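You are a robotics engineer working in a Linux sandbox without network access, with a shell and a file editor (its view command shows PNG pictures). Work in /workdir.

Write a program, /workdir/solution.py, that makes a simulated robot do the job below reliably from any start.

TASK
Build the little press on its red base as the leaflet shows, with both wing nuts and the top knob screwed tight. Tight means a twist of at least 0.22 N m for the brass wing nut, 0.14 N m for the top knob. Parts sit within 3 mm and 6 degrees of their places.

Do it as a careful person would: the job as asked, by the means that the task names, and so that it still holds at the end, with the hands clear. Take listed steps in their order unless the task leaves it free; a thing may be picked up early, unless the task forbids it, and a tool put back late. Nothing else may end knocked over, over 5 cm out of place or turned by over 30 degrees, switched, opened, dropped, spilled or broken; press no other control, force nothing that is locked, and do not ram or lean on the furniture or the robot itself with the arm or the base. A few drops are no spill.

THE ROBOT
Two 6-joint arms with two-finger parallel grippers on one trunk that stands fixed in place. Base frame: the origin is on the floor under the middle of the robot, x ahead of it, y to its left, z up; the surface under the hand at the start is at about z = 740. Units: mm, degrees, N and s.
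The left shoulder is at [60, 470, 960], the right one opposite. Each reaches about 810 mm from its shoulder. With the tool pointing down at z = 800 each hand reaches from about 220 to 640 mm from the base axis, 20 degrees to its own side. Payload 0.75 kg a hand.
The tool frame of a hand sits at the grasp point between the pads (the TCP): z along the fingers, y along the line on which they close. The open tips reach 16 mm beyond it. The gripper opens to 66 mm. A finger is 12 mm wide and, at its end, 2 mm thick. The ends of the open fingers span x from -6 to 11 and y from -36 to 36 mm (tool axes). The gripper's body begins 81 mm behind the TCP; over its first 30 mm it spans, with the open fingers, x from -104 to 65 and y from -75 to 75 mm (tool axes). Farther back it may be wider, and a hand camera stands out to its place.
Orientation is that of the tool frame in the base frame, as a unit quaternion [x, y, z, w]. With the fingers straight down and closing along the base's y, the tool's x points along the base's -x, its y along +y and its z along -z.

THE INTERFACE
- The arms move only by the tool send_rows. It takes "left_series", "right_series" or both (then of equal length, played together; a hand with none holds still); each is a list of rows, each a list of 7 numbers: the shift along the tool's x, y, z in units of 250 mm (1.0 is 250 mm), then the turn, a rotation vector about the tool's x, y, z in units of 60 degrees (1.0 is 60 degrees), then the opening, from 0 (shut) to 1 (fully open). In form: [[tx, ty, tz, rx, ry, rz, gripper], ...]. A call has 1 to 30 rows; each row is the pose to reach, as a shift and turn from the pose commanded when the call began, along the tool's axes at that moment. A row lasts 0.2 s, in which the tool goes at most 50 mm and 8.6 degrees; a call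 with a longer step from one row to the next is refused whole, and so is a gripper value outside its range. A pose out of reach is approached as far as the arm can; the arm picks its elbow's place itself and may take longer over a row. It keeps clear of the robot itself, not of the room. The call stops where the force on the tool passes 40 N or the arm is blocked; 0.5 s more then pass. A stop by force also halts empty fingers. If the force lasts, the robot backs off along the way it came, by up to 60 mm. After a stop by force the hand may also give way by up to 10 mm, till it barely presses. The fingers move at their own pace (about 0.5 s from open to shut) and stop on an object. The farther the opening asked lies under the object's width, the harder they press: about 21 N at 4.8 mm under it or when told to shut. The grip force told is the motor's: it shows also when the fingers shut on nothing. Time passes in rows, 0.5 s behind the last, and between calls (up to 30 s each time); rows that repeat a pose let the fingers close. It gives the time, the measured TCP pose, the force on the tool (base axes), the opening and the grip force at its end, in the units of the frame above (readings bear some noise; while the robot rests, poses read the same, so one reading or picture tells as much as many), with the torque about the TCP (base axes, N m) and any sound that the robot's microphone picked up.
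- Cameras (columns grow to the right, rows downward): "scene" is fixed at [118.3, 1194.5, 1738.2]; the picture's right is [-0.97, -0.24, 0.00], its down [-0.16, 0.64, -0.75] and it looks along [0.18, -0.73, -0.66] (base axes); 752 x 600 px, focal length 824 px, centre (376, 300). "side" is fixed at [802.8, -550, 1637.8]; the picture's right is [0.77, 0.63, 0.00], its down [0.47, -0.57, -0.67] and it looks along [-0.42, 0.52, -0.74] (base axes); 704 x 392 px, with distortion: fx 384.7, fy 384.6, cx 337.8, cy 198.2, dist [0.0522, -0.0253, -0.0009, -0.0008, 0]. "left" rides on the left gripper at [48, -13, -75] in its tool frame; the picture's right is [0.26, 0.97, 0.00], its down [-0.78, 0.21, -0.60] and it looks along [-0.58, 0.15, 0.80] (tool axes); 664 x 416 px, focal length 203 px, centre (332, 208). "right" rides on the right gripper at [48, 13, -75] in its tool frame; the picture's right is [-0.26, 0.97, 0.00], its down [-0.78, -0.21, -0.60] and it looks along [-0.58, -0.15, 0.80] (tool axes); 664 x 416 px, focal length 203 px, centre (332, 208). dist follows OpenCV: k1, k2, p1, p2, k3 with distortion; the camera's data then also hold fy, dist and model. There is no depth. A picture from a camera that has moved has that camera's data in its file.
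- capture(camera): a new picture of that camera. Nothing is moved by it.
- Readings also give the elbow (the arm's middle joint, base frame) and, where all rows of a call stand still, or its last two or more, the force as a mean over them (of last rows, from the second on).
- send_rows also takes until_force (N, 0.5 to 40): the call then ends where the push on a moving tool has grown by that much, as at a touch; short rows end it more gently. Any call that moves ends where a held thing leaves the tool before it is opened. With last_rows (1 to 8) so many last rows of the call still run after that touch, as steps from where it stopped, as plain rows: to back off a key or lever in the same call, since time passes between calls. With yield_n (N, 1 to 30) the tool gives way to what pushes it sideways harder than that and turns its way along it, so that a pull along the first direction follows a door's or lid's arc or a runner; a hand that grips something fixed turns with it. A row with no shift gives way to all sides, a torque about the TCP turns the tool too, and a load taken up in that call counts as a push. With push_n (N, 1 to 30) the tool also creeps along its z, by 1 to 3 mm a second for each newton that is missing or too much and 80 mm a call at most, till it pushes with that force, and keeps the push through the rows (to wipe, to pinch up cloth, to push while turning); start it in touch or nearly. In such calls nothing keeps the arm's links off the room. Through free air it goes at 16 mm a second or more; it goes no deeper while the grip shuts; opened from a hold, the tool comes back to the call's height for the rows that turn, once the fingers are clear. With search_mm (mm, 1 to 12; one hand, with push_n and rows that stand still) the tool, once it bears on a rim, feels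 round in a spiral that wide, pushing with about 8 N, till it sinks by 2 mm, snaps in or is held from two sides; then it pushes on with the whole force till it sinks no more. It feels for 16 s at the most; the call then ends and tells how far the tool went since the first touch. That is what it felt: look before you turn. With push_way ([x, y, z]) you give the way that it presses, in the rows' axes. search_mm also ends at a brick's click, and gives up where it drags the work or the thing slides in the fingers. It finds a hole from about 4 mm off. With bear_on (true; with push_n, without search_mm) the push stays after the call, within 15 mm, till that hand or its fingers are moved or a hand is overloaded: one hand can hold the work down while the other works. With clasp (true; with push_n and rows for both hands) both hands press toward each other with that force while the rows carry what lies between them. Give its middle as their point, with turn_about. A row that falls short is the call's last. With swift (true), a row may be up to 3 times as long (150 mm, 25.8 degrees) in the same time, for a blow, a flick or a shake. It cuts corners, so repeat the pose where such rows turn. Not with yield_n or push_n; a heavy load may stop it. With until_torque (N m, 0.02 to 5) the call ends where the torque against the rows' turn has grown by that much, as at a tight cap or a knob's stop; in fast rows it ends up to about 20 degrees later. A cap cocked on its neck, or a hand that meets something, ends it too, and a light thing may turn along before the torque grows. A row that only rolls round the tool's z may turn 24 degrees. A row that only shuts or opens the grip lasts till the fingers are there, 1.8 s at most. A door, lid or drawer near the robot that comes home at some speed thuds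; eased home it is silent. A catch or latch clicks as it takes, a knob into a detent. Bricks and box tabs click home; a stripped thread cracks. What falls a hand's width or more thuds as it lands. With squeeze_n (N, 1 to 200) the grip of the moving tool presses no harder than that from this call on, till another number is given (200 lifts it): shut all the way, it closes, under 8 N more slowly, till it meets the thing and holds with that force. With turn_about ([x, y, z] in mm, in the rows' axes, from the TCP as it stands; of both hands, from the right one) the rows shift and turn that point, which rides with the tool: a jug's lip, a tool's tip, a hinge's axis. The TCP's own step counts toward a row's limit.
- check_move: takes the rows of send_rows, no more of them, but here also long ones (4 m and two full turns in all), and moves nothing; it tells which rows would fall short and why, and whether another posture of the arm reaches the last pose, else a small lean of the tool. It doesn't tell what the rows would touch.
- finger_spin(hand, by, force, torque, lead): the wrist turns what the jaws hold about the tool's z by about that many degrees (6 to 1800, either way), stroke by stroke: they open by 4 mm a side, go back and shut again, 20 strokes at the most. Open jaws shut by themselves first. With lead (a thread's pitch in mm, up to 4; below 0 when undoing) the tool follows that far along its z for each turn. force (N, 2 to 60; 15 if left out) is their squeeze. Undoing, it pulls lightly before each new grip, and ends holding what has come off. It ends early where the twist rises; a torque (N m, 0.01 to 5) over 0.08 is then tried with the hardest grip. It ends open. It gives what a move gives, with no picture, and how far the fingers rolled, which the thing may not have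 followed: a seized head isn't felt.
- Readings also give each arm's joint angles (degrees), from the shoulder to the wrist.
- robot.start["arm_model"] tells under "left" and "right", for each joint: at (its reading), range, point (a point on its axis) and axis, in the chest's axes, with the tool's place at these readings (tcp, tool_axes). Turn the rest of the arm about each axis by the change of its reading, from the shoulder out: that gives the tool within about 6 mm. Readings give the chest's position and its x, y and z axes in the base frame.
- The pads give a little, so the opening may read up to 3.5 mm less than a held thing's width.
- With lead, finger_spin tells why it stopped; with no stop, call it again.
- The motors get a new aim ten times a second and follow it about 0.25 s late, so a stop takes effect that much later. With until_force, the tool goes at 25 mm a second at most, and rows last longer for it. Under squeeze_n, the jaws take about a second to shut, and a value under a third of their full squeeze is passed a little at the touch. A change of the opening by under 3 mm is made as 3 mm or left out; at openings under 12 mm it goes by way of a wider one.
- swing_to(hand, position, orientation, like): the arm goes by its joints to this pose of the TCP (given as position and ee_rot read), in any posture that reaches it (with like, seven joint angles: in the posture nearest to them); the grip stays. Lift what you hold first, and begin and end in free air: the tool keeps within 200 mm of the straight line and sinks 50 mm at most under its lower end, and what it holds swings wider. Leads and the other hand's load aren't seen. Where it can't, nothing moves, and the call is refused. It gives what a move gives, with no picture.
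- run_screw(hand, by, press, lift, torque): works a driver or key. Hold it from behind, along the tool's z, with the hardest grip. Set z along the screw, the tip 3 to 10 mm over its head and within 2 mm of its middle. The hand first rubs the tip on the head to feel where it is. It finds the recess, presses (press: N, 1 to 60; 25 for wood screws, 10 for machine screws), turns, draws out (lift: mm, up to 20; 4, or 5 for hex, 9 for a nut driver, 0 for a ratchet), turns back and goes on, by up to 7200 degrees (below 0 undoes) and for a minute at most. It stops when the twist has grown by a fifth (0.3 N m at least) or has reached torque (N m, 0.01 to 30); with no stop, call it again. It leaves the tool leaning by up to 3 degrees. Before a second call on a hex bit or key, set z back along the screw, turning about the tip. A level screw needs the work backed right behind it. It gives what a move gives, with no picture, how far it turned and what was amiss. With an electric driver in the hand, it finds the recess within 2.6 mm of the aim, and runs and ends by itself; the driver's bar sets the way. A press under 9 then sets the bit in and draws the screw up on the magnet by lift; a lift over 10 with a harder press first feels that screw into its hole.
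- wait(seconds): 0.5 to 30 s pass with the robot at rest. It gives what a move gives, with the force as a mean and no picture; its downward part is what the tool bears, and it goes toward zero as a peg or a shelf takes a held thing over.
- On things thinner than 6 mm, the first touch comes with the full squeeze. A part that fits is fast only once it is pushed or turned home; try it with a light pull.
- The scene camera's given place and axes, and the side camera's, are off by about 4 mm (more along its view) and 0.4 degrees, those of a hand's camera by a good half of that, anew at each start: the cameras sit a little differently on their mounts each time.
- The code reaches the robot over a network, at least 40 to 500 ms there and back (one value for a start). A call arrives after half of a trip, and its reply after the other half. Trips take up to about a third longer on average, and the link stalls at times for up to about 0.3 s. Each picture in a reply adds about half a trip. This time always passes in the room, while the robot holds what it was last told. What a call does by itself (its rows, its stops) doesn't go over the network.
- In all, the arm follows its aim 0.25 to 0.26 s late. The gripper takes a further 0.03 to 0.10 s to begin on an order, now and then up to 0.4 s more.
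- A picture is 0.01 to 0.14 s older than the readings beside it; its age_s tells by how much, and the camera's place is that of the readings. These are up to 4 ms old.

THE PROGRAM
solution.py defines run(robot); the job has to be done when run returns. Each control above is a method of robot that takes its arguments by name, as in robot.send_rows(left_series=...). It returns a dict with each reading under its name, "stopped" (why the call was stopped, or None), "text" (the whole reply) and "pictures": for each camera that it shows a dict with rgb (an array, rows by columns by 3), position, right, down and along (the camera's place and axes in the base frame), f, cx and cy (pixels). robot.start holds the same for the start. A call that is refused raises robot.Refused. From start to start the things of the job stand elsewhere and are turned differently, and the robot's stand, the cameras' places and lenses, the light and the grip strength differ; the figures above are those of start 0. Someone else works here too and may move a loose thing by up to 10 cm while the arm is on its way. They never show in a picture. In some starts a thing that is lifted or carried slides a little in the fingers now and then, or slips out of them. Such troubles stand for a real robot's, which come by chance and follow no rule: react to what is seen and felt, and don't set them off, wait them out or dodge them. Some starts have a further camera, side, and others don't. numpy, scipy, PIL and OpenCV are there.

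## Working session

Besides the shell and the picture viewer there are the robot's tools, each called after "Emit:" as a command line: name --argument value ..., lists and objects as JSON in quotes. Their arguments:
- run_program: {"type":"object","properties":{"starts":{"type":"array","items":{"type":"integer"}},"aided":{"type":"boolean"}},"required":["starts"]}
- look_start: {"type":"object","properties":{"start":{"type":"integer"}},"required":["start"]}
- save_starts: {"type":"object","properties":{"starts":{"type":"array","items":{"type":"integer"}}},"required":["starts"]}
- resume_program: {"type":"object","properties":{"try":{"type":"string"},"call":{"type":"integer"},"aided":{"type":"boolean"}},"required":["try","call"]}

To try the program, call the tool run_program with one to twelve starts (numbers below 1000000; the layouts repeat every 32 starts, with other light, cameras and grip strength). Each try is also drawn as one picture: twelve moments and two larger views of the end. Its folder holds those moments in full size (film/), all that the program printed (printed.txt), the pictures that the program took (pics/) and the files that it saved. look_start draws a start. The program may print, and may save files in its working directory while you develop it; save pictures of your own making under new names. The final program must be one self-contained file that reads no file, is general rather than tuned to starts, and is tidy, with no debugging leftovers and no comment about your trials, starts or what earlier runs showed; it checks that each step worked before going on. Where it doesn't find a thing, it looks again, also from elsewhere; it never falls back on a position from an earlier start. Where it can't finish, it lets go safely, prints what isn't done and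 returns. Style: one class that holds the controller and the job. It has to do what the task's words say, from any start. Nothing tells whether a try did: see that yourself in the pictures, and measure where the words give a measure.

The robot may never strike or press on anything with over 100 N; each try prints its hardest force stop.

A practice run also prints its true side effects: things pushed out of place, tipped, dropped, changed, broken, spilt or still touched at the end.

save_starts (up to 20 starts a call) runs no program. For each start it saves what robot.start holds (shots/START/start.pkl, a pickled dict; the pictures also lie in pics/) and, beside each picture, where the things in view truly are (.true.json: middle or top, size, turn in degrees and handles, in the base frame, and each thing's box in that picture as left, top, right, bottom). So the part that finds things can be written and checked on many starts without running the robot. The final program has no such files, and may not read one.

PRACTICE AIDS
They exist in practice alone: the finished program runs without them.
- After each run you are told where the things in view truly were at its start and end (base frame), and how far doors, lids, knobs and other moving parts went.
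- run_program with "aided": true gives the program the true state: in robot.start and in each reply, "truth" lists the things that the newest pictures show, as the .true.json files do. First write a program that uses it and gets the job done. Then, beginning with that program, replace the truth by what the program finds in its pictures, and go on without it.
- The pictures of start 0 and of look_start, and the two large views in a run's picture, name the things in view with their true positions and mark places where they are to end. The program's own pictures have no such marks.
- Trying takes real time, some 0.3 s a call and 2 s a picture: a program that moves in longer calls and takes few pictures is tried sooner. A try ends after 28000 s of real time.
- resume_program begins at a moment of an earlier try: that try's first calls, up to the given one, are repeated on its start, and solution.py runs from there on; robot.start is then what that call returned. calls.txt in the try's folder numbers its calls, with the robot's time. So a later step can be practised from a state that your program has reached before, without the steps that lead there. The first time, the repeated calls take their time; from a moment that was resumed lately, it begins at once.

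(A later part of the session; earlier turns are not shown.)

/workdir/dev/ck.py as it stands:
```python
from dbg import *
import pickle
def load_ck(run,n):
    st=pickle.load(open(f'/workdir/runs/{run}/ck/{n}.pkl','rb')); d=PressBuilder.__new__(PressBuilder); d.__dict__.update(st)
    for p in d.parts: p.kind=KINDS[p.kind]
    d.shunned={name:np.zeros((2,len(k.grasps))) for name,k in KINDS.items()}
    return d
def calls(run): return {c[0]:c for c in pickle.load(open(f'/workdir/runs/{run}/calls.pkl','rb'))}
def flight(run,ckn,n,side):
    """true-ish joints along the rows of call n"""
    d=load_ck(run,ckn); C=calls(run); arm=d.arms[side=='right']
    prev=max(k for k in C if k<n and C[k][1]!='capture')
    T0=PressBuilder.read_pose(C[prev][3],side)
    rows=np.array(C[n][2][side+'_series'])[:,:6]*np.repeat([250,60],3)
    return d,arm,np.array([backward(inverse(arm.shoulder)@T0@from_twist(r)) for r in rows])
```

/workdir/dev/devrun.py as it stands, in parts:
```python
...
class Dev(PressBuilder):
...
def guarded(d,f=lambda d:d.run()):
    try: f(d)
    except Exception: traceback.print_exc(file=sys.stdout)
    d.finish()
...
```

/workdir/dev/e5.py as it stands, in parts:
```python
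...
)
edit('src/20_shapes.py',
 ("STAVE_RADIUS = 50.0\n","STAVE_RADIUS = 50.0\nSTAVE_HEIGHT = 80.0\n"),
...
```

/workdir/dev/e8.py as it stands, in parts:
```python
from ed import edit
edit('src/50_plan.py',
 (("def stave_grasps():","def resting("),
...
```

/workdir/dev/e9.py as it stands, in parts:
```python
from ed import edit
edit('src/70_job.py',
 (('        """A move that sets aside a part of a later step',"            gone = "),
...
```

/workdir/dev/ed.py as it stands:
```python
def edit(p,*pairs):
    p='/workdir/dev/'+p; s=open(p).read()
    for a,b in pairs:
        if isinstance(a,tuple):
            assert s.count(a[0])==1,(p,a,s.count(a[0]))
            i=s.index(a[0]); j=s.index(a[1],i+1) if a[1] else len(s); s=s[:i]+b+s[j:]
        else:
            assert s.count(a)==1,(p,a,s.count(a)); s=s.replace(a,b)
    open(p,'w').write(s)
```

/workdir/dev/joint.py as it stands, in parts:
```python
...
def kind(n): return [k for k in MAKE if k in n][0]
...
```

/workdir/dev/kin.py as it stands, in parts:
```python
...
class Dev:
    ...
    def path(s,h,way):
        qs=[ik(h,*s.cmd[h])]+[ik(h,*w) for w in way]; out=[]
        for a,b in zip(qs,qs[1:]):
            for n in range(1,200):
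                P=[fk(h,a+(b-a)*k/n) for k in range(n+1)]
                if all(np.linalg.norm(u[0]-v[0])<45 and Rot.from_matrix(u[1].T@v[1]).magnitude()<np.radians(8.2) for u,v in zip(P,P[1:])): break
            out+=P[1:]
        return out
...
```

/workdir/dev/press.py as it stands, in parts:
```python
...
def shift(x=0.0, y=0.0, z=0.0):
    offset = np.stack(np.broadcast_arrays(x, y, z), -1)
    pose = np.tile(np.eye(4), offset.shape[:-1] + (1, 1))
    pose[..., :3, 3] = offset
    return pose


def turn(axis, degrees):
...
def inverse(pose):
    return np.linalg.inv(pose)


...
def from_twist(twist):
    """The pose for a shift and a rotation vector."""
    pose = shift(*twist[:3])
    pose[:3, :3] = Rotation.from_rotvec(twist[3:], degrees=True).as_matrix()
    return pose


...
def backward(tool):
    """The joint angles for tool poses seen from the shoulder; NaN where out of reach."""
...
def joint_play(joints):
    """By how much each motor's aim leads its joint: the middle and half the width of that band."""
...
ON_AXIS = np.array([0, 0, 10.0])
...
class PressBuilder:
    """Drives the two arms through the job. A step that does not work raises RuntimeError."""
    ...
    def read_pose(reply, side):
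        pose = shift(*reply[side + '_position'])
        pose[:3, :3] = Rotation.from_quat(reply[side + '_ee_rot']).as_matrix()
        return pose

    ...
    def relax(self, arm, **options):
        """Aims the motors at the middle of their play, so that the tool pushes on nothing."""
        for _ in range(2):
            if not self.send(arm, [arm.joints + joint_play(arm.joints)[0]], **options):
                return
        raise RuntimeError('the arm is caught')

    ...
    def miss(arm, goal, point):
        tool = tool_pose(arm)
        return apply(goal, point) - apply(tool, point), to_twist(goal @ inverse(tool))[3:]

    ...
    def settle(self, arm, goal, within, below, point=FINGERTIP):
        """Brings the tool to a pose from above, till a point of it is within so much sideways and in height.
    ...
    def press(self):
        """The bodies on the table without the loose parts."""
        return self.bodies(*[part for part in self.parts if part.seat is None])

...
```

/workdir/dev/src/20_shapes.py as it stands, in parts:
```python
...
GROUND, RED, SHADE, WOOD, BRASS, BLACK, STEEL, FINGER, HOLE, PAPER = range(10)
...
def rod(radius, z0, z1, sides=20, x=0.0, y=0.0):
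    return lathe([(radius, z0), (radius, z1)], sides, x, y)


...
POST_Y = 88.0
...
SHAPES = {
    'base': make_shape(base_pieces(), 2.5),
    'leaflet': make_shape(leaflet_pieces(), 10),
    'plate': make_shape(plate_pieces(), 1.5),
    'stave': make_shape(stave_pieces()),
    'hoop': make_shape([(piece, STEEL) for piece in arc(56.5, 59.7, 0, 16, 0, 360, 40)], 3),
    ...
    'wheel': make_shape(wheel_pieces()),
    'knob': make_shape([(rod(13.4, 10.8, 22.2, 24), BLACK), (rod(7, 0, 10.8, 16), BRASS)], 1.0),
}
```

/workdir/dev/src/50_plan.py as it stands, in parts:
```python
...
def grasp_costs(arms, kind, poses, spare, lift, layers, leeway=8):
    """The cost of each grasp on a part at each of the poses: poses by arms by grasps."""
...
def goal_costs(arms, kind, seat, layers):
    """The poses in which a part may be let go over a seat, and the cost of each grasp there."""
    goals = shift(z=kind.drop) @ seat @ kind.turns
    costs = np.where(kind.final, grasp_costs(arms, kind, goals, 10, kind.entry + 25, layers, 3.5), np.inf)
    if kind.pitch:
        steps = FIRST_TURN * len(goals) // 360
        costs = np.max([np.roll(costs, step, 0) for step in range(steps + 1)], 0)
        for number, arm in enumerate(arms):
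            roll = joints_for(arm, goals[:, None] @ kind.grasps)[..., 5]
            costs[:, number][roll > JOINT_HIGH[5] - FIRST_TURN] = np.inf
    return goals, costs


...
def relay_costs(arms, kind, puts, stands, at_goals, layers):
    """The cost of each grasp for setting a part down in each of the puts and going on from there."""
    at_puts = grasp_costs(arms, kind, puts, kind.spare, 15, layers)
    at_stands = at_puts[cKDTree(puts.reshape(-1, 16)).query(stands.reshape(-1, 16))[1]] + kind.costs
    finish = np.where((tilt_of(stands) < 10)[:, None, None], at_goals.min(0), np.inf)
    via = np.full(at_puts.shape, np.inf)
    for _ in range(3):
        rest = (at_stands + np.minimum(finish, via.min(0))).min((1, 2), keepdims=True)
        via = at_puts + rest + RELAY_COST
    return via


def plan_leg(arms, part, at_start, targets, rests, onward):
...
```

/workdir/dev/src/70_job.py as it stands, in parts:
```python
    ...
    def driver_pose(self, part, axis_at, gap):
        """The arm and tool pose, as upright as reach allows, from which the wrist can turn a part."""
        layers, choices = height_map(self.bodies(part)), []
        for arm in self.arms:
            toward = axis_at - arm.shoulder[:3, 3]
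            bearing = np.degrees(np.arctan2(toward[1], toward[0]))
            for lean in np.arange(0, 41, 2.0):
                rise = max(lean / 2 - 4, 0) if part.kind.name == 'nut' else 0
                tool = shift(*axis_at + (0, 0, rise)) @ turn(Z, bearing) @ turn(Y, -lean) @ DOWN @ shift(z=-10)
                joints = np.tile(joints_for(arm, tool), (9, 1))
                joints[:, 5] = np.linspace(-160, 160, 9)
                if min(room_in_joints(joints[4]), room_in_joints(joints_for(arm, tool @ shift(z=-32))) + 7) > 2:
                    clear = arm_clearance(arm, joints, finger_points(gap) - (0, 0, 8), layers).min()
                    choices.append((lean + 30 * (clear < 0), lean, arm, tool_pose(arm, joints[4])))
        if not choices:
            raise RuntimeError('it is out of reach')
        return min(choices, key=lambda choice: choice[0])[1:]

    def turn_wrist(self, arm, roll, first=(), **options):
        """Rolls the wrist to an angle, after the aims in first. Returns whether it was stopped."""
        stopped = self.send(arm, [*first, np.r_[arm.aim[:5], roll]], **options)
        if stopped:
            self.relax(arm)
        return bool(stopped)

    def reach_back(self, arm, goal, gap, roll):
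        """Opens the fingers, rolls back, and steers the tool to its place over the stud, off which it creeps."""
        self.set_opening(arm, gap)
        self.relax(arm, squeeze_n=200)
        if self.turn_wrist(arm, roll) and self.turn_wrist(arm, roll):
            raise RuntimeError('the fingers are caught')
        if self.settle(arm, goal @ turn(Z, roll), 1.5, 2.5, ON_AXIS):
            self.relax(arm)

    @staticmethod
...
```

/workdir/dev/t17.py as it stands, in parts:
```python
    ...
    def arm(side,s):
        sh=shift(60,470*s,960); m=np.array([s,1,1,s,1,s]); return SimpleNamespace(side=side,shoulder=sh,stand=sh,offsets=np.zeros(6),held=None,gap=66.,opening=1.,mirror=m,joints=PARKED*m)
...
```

```bash
cd /workdir/dev; python - <<'E'
from ck import *
import glob
for d in sorted(glob.glob('/workdir/runs/025_start*')):
    run=d.split('/')[-1]
    try: C=calls(run)
    except Exception as e: continue
    k=0
    for n in sorted(C):
        _,name,kw,r=C[n]
        if name=='send_rows' and r['stopped'] and 'until_torque' in kw and k<3:
            k+=1
            side='left' if 'left_series' in kw else 'right'; sh=shift(60,470*(1 if side=='left' else -1),960)
            Ts=[inverse(sh)@PressBuilder.read_pose(C[m][3],side) for m in (n-1,n,n+1,n+2,n+3)]; Q=backward(np.array(Ts))
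            print(run[-2:],n,'dz',np.round([T[2,3]-Ts[0][2,3] for T in Ts[1:]],1),'dsh',(Q[1:,1]-Q[0,1]).round(2),'del',(Q[1:,2]-Q[0,2]).round(2),r['stopped'][:0])
print(r['stopped'] if r['stopped'] else '')
for n in sorted(C):
    if C[n][3].get('stopped') and 'until_torque' in C[n][2]: print(C[n][3]['stopped']); break
E
```

```text
34 543 dz [0.  3.  3.4 3.5] dsh [-0.04 -0.07 -0.17 -0.48] del [ 0.07 -0.44 -0.34  0.21] 
34 708 dz [-1.6  2.3  3.3  4.2] dsh [-0.13 -0.14 -0.07 -0.08] del [ 0.55 -0.17 -0.48 -0.65] 
39 531 dz [1.6 3.1 4.8 5.5] dsh [-0.12 -0.07 -0.19 -0.31] del [-0.08 -0.47 -0.57 -0.48] 
39 689 dz [-0.5  2.9  4.9  8.5] dsh [ 0.11 -0.31 -0.35 -0.4 ] del [-0.11  0.02 -0.28 -0.88] 
44 525 dz [0.1 1.4 1.6 1.8] dsh [-0.05 -0.1  -0.08 -0.34] del [ 0.12 -0.04 -0.11  0.35] 
45 500 dz [0.  2.4 4.  4.4] dsh [-0.03 -0.21 -0.27 -0.35] del [ 0.05 -0.1  -0.31 -0.24] 
45 724 dz [0.6 0.8 2.  2.5] dsh [ 0.01 -0.   -0.   -0.03] del [-0.13 -0.15 -0.38 -0.44] 
46 697 dz [0.7 3.2 6.1 6.1] dsh [-0.05  0.09 -0.13 -0.05] del [ 0.   -0.72 -0.85 -1.02] 
46 860 dz [1.2 7.1 6.7 6.7] dsh [-0.1  -0.22 -0.44 -0.64] del [ 0.02 -0.82 -0.31  0.04] 
48 727 dz [3.2 8.9 9.1 9. ] dsh [-0.03 -0.23 -0.28 -0.26] del [-0.45 -1.07 -0.96 -1.06] 
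48 746 dz [0.5 4.1 4.8 5. ] dsh [-0.26 -0.14 -0.19 -0.29] del [ 0.54 -0.34 -0.35 -0.19] 
48 769 dz [4.9 7.5 8.2 8.6] dsh [-0.19 -0.48 -0.51 -0.44] del [-0.48 -0.29 -0.33 -0.53] 
49 453 dz [0.2 0.8 1.6 1.9] dsh [-0.01 -0.06 -0.1  -0.02] del [-0.02 -0.06 -0.16 -0.34] 
49 718 dz [0.  4.4 4.5 4.4] dsh [ 0.07 -0.04 -0.11 -0.19] del [-0.13 -0.74 -0.62 -0.47] 
50 585 dz [0.  2.1 4.  4.3] dsh [-0.09 -0.17 -0.18 -0.17] del [ 0.16 -0.09 -0.44 -0.52] 
50 747 dz [0.3 3.8 4.2 4.4] dsh [-0.02 -0.05 -0.23 -0.06] del [-0.02 -0.62 -0.36 -0.71] 
51 483 dz [0.8 2.4 4.8 5.1] dsh [ 0.04 -0.08 -0.03 -0.04] del [-0.22 -0.32 -0.87 -0.91] 
51 724 dz [0.5 0.7 2.2 2.6] dsh [-0.02 -0.02 -0.17 -0.16] del [-0.07 -0.11 -0.15 -0.24] 

stopped in row 4 (right hand): the torque grew by the amount asked; the commanded pose is now the measured one
```

```bash
cd /workdir/dev; python - <<'E'
from ck import *
import glob
for d in sorted(glob.glob('/workdir/runs/025_start*')):
    run=d.split('/')[-1]
    try: C=calls(run)
    except Exception as e: continue
    k=0
    for n in sorted(C):
        _,name,kw,r=C[n]
        if name=='send_rows' and r['stopped'] and 'until_torque' in kw and k<3:
            k+=1
            side='left' if 'left_series' in kw else 'right'; sh=shift(60,470*(1 if side=='left' else -1),960)
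            m=n
            while C[m][1]=='send_rows': m+=1
            if m-n>14: continue
            aim=inverse(sh)@PressBuilder.read_pose(r,side); out=[]
            for j in range(n+1,m):
                rows=np.array(C[j][2][side+'_series'])[:,:6]*np.repeat([250,60],3)
                aim=aim@from_twist(rows[-1]); T=inverse(sh)@PressBuilder.read_pose(C[j][3],side); q=backward(T)
                if j in (n+1,m-2,m-1): out.append((backward(aim)-q)[1:3].round(2))
                if j==m-2: z0=T[2,3]
            mi,h=joint_play(q)
            print(run[-2:],n,'aim-q',*out,'model',mi[1:3].round(2),h[1:3].round(2),'rise %.0f'%(T[2,3]-z0))
E
```

```text
34 543 aim-q [-1.26  0.03] [-1.02 -0.05] [-0.62 -0.54] model [-1.28 -0.49] [0.9  0.54] rise 53
34 708 aim-q [-1.27  0.24] [-0.82  0.04] [-0.91 -0.27] model [-1.27 -0.49] [0.89 0.54] rise 56
39 531 aim-q [-1.34 -0.1 ] [-1.14  0.2 ] [-0.71 -1.27] model [-1.28 -0.49] [0.89 0.54] rise 48
39 689 aim-q [-0.86 -0.62] [-0.5  -0.16] [-0.71 -1.4 ] model [-1.27 -0.49] [0.89 0.54] rise 44
44 525 aim-q [-1.31 -0.34] [-1.16 -0.39] [-1.18 -0.57] model [-1.32 -0.5 ] [0.92 0.56] rise 53
45 500 aim-q [-1.02 -0.32] [-0.7  -0.22] [-1.19 -0.43] model [-1.18 -0.49] [0.84 0.54] rise 51
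45 724 aim-q [-1.17 -0.46] [-1.12 -0.14] [-0.86 -0.74] model [-1.16 -0.49] [0.83 0.55] rise 52
46 697 aim-q [-1.47  0.23] [-1.01  0.02] [-0.28 -2.44] model [-1.31 -0.49] [0.91 0.55] rise 52
46 860 aim-q [-1.22  0.35] [-0.67  0.08] [-0.59 -1.5 ] model [-1.31 -0.49] [0.92 0.55] rise 54
49 453 aim-q [-1.06 -0.43] [-0.77 -0.43] [-0.77 -0.84] model [-1.08 -0.48] [0.78 0.54] rise 50
49 718 aim-q [-1.18  0.12] [-0.84 -0.3 ] [-0.95 -0.78] model [-1.27 -0.49] [0.89 0.55] rise 53
50 585 aim-q [-1.22 -0.23] [-1.12  0.07] [-0.1  -1.06] model [-1.3  -0.48] [0.91 0.54] rise 43
50 747 aim-q [-1.26  0.11] [-1.15  0.04] [-0.21 -0.49] model [-1.28 -0.49] [0.9  0.54] rise 54
51 483 aim-q [-1.19 -0.39] [-0.84 -0.31] [ 0.2  -1.16] model [-1.29 -0.48] [0.9  0.54] rise 45
51 724 aim-q [-1.1  -0.42] [-0.89 -0.23] [-0.91 -0.81] model [-1.07 -0.48] [0.77 0.54] rise 49
```

```bash
cd /workdir/dev; python - <<'E'
from ck import *
import glob
for d in sorted(glob.glob('/workdir/runs/02[4-9]_start*')):
    run=d.split('/')[-1]
    try: C=calls(run)
    except Exception as e: continue
    for n in sorted(C):
        _,name,kw,r=C[n]
        if name=='send_rows' and r['stopped'] and 'until_torque' not in kw:
            side='left' if 'left_series' in kw else 'right'; sh=shift(60,470*(1 if side=='left' else -1),960)
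            aim=inverse(sh)@PressBuilder.read_pose(r,side); out=[]; q0=backward(aim)
            for j in range(n+1,n+4):
                if j not in C or side+'_series' not in C[j][2] or C[j][3]['stopped']: break
                rows=np.array(C[j][2][side+'_series'])[:,:6]*np.repeat([250,60],3)
                aim=aim@from_twist(rows[-1]); T=inverse(sh)@PressBuilder.read_pose(C[j][3],side); q=backward(T)
                mi,h=joint_play(q)
                out.append('%s d%s'%(((backward(aim)-q-mi)/h)[1:3].round(1),(q-q0)[1:3].round())); q0=q
            if out: print(run[1:3],run[-2:],n,r['stopped'].split(':')[1][:22],*out)
E
```

```text
24 t0 535  the held thing left t [1.3 0.8] d[-0. -0.] [-0.2 -0.5] d[-2. -5.] [-1.   1.4] d[-54.  13.]
24 15 346  the force on the tool [-1.1  0.1] d[-2. -6.] [1.7 1.3] d[-8. 35.] [1.7 1.7] d[1. 0.]
24 15 737  the held thing left t [0.  0.1] d[-0. -0.] [0.3 0.1] d[-4. -5.]
24 16 243  the held thing left t [1.4 0.9] d[-0.  0.] [0.3 0.7] d[-6.  0.] [-0.3 -0.2] d[-40.  17.]
24 16 321  the force on the tool [-2.1 -0.3] d[-0. -1.]
24 16 332  the force on the tool [0.2 1.2] d[-17.  36.] [2.4 1.2] d[-0.  5.]
24 17 895  the force on the tool [ 0.1 -1.8] d[-19.  16.] [-0.1 -0.3] d[-11.  29.] [-1.1  0.7] d[-14.  39.]
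24 18 456  the held thing left t [-0.1  0.5] d[ 0. -0.] [ 1.4 -0.9] d[-1. -8.]
24 t2 124  the held thing left t [1.  0.9] d[ 0. -0.] [-0.2 -0.2] d[-5. -4.] [-0.3 -0.5] d[-10. -18.]
24 t2 245  the held thing left t [1.4 0.9] d[ 0. -0.] [-0.3  1.9] d[-6.  2.] [ 1.1 -0.3] d[-64.  40.]
24 t2 864  the held thing left t [0.2 0.6] d[-0. -0.] [0.6 1.1] d[-1.  1.] [0.6 0.7] d[-0.  0.]
24 t3 505  the held thing left t [1.5 0.6] d[-0.  0.] [-0.1  2.5] d[-6.  1.] [0.5 1. ] d[-61.  15.]
24 t3 769  the held thing left t [0.1 0. ] d[-0. -0.] [ 0.2 -0.6] d[-2. -6.]
24 t7 707  the held thing left t [1.3 1.3] d[ 0. -0.] [ 0.4 -1.3] d[-2. -2.] [1.  0.1] d[-77.  85.]
24 t7 742  the held thing left t [0.6 0.6] d[-0.  0.] [0.5 2.3] d[-0.  0.] [0.8 2.2] d[-0.  0.]
25 34 365  the force on the tool [-0.8  0.1] d[-10.  -5.] [1.3 1.5] d[-3. 11.] [1.2 1.6] d[0. 1.]
25 34 837  the held thing left t [0.  0.1] d[-0. -0.] [ 0.7 -0.6] d[-1.  0.] [0.7 2. ] d[-0. -1.]
25 35 61  the held thing left t [1.5 0.8] d[-0.  0.] [ 0.3 -0.4] d[-5. -1.] [-0.1  0.7] d[-88.  74.]
25 46 95  the held thing left t [1.4 0.9] d[ 0. -0.] [ 1.6 -0. ] d[  1. -11.] [1.1 0.5] d[-71.  44.]
25 46 181  the held thing left t [1.2 0.9] d[ 0. -0.] [-0.3 -0.1] d[-6. -2.] [ 0.4 -0.9] d[-31. -18.]
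25 46 474  the force on the tool [ 3.3 -2.8] d[-4.  5.] [ 2.8 -2.3] d[-1.  2.] [ 3.3 -3.1] d[-2.  5.]
25 48 480  the force on the tool [1.4 1.1] d[-0.  1.] [1.6 0.8] d[-0.  1.] [ 1.2 -0.1] d[0. 1.]
25 48 524  the force on the tool [ 0.9 -0.3] d[0. 1.]
25 48 832  the held thing left t [0.  0.3] d[-0. -0.] [ 0.6 -0.5] d[-1.  0.] [ 0.7 -0.3] d[-0. -0.]
25 48 860  the held thing left t [0.  0.4] d[-0. -0.] [0.5 0.6] d[-0. -0.] [0.5 1.1] d[ 0. -0.]
25 48 929  the held thing left t [ 0.5 -1.9] d[-1.  1.] [ 1.1 -1. ] d[-1. -0.] [1.  0.3] d[ 0. -1.]
25 48 960  the held thing left t [0.  0.1] d[-0. -0.] [0.8 0.6] d[-1. -0.] [ 0.9 -0.1] d[-0.  0.]
25 48 970  the held thing left t [ 0.3 -1.1] d[-0.  1.] [0.7 0.9] d[-0. -1.] [0.7 1. ] d[-0. -0.]
25 48 1011  the held thing left t [ 0.2 -0.7] d[-0.  0.]
25 48 1013  the force on the tool [ 2.3 -0.7] d[-4. -1.]
25 50 228  the held thing left t [1.4 1.2] d[ 0. -0.] [ 0.5 -0. ] d[-10.  10.] [ 0.7 -0.9] d[-78.  65.]
25 51 267  the force on the tool [ 0.2 -1.5] d[-15.   4.] [-0.2  0.1] d[-14.  25.] [-0.3  0. ] d[-2.  5.]
26 46 97  the force on the tool [ 0.  -1.4] d[-0. -2.] [-0.4 -1.1] d[-0. -0.] [-0.9 -1. ] d[-0. -0.]
26 46 102  the force on the tool [0.  0.3] d[ 0. -1.] [-0.5  0.3] d[-0. -0.] [-0.9  0.4] d[-0. -0.]
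26 46 106  the force on the tool [-0.1  1.2] d[ 0. -1.] [-0.   1.3] d[-0.  0.] [-0.   1.1] d[-0.  1.]
26 48 65  the force on the tool [0.1 1. ] d[-0. -3.] [-0.4  1.3] d[ 0. -0.] [-0.8  0.8] d[-0.  0.]
26 48 69  the force on the tool [-0.  -0.2] d[ 0. -1.] [-0.5  1. ] d[-0. -1.] [-0.9  1.5] d[-0. -0.]
26 48 74  the force on the tool [ 0.  -0.2] d[-0.  0.] [0.  0.9] d[ 0. -0.] [0.1 0.7] d[-0.  1.]
27 46 59  the force on the tool [0.2 0.9] d[-0.  3.]
27 46 61  the force on the tool [0.3 0.8] d[-0.  2.]
27 46 63  the force on the tool [0.3 0.1] d[0. 0.]
27 46 65  the force on the tool [0.3 0.4] d[-0. -0.]
27 46 67  the force on the tool [ 0.4 -0.1] d[ 0. -0.]
27 46 69  the force on the tool [0.5 2.5] d[-0. -3.]
27 48 79  the force on the tool [1.5 0.4] d[-0.  1.] [1.2 0.6] d[0. 0.] [ 0.3 -0.6] d[-0.  0.]
27 48 105  the force on the tool [1.6 0.6] d[0. 0.]
27 48 107  the force on the tool [1.5 1.4] d[ 0. -1.] [-0.1  0.3] d[-11.   1.] [1.7 0.7] d[10. -0.]
28 46 78  the force on the tool [ 3.2 -2.8] d[-11.   1.] [ 1.7 -3.7] d[-10.   2.] [ 1.  -1.4] d[-0.  2.]
28 48 78  the force on the tool [ 1.1 -0.4] d[0. 2.] [-0.   0.7] d[ 0. -0.] [1.1 2.8] d[-1. -1.]
28 48 127  the force on the tool [ 1.2 -1.8] d[-5.  3.] [ 2.3 -1.7] d[-5.  1.] [ 1.2 -4.5] d[-6.  6.]
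28 48 195  the force on the tool [ 1.8 -1. ] d[-9.  7.] [2.  0.7] d[-9.  5.] [ 0.3 -1.9] d[-5.  5.]
29 14 64  the force on the tool [-0.7 -0.6] d[-3. -1.] [-0.2 -1.5] d[-8.  7.] [1.1 0.1] d[-13.  24.]
29 46 61  the force on the tool [ 2.1 -0.7] d[-9.  3.] [ 2.4 -1.9] d[-8.  2.] [-0.2 -1. ] d[-11.  15.]
```

```bash
cd /workdir/dev; python - <<'E'
from ed import edit
edit('src/70_job.py',
("rise = max(lean / 2 - 4, 0) if part.kind.name == 'nut' else 0","rise = lean / 12 if part.kind.name == 'nut' else 0"),
("""        if stopped:
            self.relax(arm)
        return bool(stopped)
""","""        if stopped:
            arm.aim = arm.joints + joint_play(arm.joints)[0]
        return bool(stopped)

    def rest(self, arm, **options):
        \"\"\"Relaxes a free arm. If it then moves, that tells where its motors truly aim.\"\"\"
        before = arm.joints
        self.relax(arm, **options)
        arm.aim = arm.aim + 1.2 * (arm.joints - before)
"""),
("""        self.relax(arm, squeeze_n=200)
        if self.turn_wrist(arm, roll) and""","""        self.rest(arm, squeeze_n=200)
        if self.turn_wrist(arm, roll) and"""),
("""        if self.settle(arm, goal @ turn(Z, roll), 1.5, 2.5, ON_AXIS):
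            self.relax(arm)
""","""        for _ in range(3):
            if self.settle(arm, goal @ turn(Z, roll), 1.5, 2.5, ON_AXIS):
                self.rest(arm)
            if abs(self.miss(arm, goal, ON_AXIS)[0][2]) < 3.5:
                return
"""))
edit('src/50_plan.py',
("""    costs = np.where(kind.final, grasp_costs(arms, kind, goals, 10, kind.entry + 25, layers, 3.5), np.inf)
""","""    judged = shift(z=4) @ goals if kind.name == 'hoop' else goals
    costs = np.where(kind.final, grasp_costs(arms, kind, judged, 10, kind.entry + 25, layers, 3.5), np.inf)
"""))
edit('src/20_shapes.py',
("""(rod(7, 0, 10.8, 16), BRASS)], 1.0),
}
""","""(rod(7, 0, 10.8, 16), BRASS)], 1.0),
}
# The studs are so thin that they could pass between the points of a finger, so they get a wider berth.
SHAPES['base'].pieces += [rod(7, 123, 161, y=side * POST_Y) for side in (-1, 1)]
"""))
E
./build.sh; cat t17.py | head -60; cat t70.py
```

```text
import os
os.environ['OMP_NUM_THREADS']='1'; os.environ['OPENBLAS_NUM_THREADS']='1'
from dbg import *
import sys
cv2.setNumThreads(1)
B=pickle.load(open('/workdir/dev/bases.pkl','rb')); L=pickle.load(open('/workdir/dev/leaflets.pkl','rb'))
def world(i):
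    d=PressBuilder.__new__(PressBuilder)
    def arm(side,s):
        sh=shift(60,470*s,960); m=np.array([s,1,1,s,1,s]); return SimpleNamespace(side=side,shoulder=sh,stand=sh,offsets=np.zeros(6),held=None,gap=66.,opening=1.,mirror=m,joints=PARKED*m)
    d.arms=[arm('left',1),arm('right',-1)]; d.base=shift(*B[i][:2,3],TABLE_Z); d.leaflet=L[i] if i!=14 else d.base@shift(260)
    d.parts=[SimpleNamespace(kind=KINDS[NAMES[t['name']]],pose=true_pose(t),seat=None,done=False) for t in truth(i) if NAMES.get(t['name']) in KINDS]
    for p in d.parts: p.pose=spot_of(p.kind,p.pose)@nearest_rest(p.kind,p.pose)
    d.shunned={name:np.zeros((2,len(k.grasps))) for name,k in KINDS.items()}; d.fine=[]
    return d
def play(d,stop=None):
    out=[]
    for _ in range(30):
        if not d.undone(): break
        kind=d.undone()[0]
        if kind.name==stop: break
        if not d.loose(kind): out.append(kind.name+' unseen'); d.parts+=[SimpleNamespace(kind=kind,pose=d.base@kind.seats[k],seat=k,done=True) for k in d.open_seats(kind)]; continue
        try: p=d.plan_ahead(kind) or d.plan_fitting(kind)
        except RuntimeError as e: out.append('%s FAIL %s'%(kind.name,[q.pose[:2,3].round() for q in d.loose(kind)])); break
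        lean=lambda T:round(180-tilt_of(T@p.grasp)); n=p.part.kind.name
        out.append('%s%s%s %s %.1f(%d,%d)'%(n,'' if p.seat is not None else '~','*' if p.width>50 or (n in('beam','nut') and p.width<16) else '',p.arm.side[0],p.cost,lean(p.part.pose),lean(p.target)))
        p.part.pose=p.rest
        if p.seat is not None:
            p.part.pose=shift(z=-kind.drop)@p.rest; p.part.seat=p.seat; p.part.done=True
            if kind.pitch:
                try: r=d.driver_pose(p.part,p.part.pose[:3,3]+(0,0,15),56 if n=='nut' else 40); out[-1]+='D%s%d'%(r[1].side[0],r[0])
                except RuntimeError: out[-1]+='DFAIL'
    return out
if __name__=='__main__':
    for i in map(int,sys.argv[1:]):
        d=world(i); t0=time.time(); out=play(d); print(i,d.base[:2,3],'%.0fs'%(time.time()-t0),'; '.join(out),flush=True)
from ck import *
from t17 import play
import sys,time
for a in sys.argv[1:]:
    run,n=a.split(':'); d=load_ck(run,int(n)); t0=time.time(); print(a,'; '.join(play(d)),'%.0fs'%(time.time()-t0),flush=True)
```

```bash
cd /workdir/dev; (python t17.py 16 14 12 7 3 > a.txt 2>&1 &) ; python t17.py 2 18 17 13 19 > b.txt 2>&1; sleep 20; cat a.txt b.txt | sed 's/stave[~*]* [lr] [0-9.]*([0-9,]*); //g'
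```

```text
16 [502.  50.] 8s nut~ r 16.4(40,20); plate l 2.7(19,19); hoop r 2.6(32,32); beam~ r 38.2(52,52); beam l 2.4(32,32); nut r 1.3(20,20)Dr12; nut~ r 7.0(30,25); nut l 0.2(0,0)Dl0; wheel r 5.5(40,40); knob r 6.2(50,50)Dl12
14 [514.   2.] 11s plate l 4.3(38,38); hoop r 1.3(21,21); beam~ r 52.6(63,63); beam r 9.2(42,42); nut~ l 7.7(30,25); nut l 0.6(15,15)Dl6; nut~ l 7.9(30,25); nut r 0.8(15,15)Dr6; wheel r 3.5(30,30); knob l 3.7(40,40)Dl24
12 [448. 104.] 11s plate l 0.0(0,0); hoop r 2.6(32,32); beam~ r 10.0(32,32); beam l 2.4(32,32); nut~ r 8.5(10,45); nut l 1.0(20,20)Dl6; nut~ l 24.9(35,35); nut~ r 7.1(30,25); nut l 0.2(0,0)Dl0; wheel r 5.5(40,40); knob l 1.1(0,0)Dl0
7 [457.  -1.] 10s wheel~ r 16.1(40,40); plate~ l 9.5(28,28); plate l 1.3(10,10); hoop r 0.1(0,0); beam r 2.9(32,32); nut~ l 7.4(30,25); nut r 0.3(5,5)Dr0; nut~ r 13.1(15,15); nut~ r 7.3(30,25); nut l 0.2(5,5)Dl0; wheel r 1.8(20,20); knob r 2.3(31,31)Dl14
3 [454. -52.] 8s nut~ r 18.6(25,32); plate l 4.9(38,38); hoop r 0.0(0,0); beam r 2.8(21,21); nut r 2.6(30,30)Dl4; nut~ r 7.4(15,40); nut r 0.3(0,0)Dr0; wheel r 0.1(0,0); knob r 0.4(10,10)Dr4
2 [457.  -4.] 10s plate l 1.6(10,10); hoop r 0.1(0,0); beam r 7.7(31,31); nut~ l 7.4(25,30); nut l 0.2(0,0)Dl0; nut~ r 7.2(35,20); nut r 0.1(5,5)Dr0; wheel r 1.5(10,10); knob r 2.1(21,21)Dr14
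18 [451.  -1.] 8s plate l 0.9(10,10); hoop r 0.1(0,0); beam r 1.6(21,21); nut~ r 7.2(40,15); nut r 0.0(0,0)Dr0; nut~ l 7.0(20,35); nut l 0.1(0,0)Dl0; wheel r 1.8(20,20); knob r 2.4(30,30)Dl14
17 [406.  62.] 9s plate l 4.5(19,19); hoop r 0.4(10,10); beam r 2.8(32,32); nut~ r 9.4(0,55); nut r 0.3(5,5)Dr0; nut~ r 15.1(15,15); nut~ r 7.0(35,20); nut l 0.2(0,0)Dl0; wheel r 1.9(20,20); knob r 2.7(30,30)Dl0
13 [400.  -1.] 9s plate l 0.2(10,10); hoop r 0.0(0,0); beam r 0.6(10,10); nut~ l 10.0(10,45); nut l 0.1(0,0)Dl0; nut~ l 18.6(35,35); nut~ l 7.4(35,20); nut r 0.4(0,0)Dr0; wheel r 0.2(0,0); knob r 1.7(20,20)Dl6
19 [412.  47.] 10s plate l 0.0(0,0); hoop r 0.2(0,0); beam l 7.7(31,31); nut~ r 14.3(5,5); nut~ r 7.1(25,30); nut r 0.1(0,0)Dr0; nut~* l 19.0(35,35); nut~ l 7.9(10,45); nut l 0.3(10,10)Dl0; wheel r 1.9(20,20); knob l 2.2(20,20)Dl0
```

```bash
cd /workdir; cat > solution.py <<'E'
import sys
sys.path.insert(0,'/workdir/dev')
from devrun import *
def run(robot):
    press.MOST_SETBACKS=5
    guarded(Dev(robot,limit=2600))
E
cd dev; timeout 500 python mock.py 3 stave 2>&1 | tail -5
```

```text
    cr=-(pl[:,:3]@eye+pl[:,3]).astype(np.float32)[:,None]/sl; en=np.where(sl<0,cr,-np.inf); d=en.max(0); ok=(d<np.where(sl>0,cr,np.inf).min(0))&(d>0)&(d<zb[yy,xx]); face=f[en[:,ok].argmax(0)]
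                                                                                              ~~~~~~^^^
    return umr_maximum(a, axis, None, out, keepdims, initial, where)
ValueError: zero-size array to reduction operation maximum which has no identity
```

```bash
cd /workdir/dev; grep -n "\.pieces" src/*.py mock.py show.py dbg.py
```

```text
src/20_shapes.py:145:SHAPES['base'].pieces += [rod(7, 123, 161, y=side * POST_Y) for side in (-1, 1)]
src/40_room.py:12:    pieces = ROBOT_STAND + [apply(pose, piece) for shape, pose in bodies for piece in shape.pieces]
src/55_find.py:26:        for corners in shape.pieces:
mock.py:34:            for k,piece in enumerate(sh.pieces):
```

```bash
cd /workdir/dev; sed -i 's/enumerate(sh.pieces)/enumerate(sh.pieces[:len(sh.first)])/' mock.py; timeout 560 python mock.py 3 stave 2>&1 | tail -5 | cut -c1-200
```

```text
nut: it binds before its seat
knob: the grip missed
knob: the grip missed
Not done: knob
```

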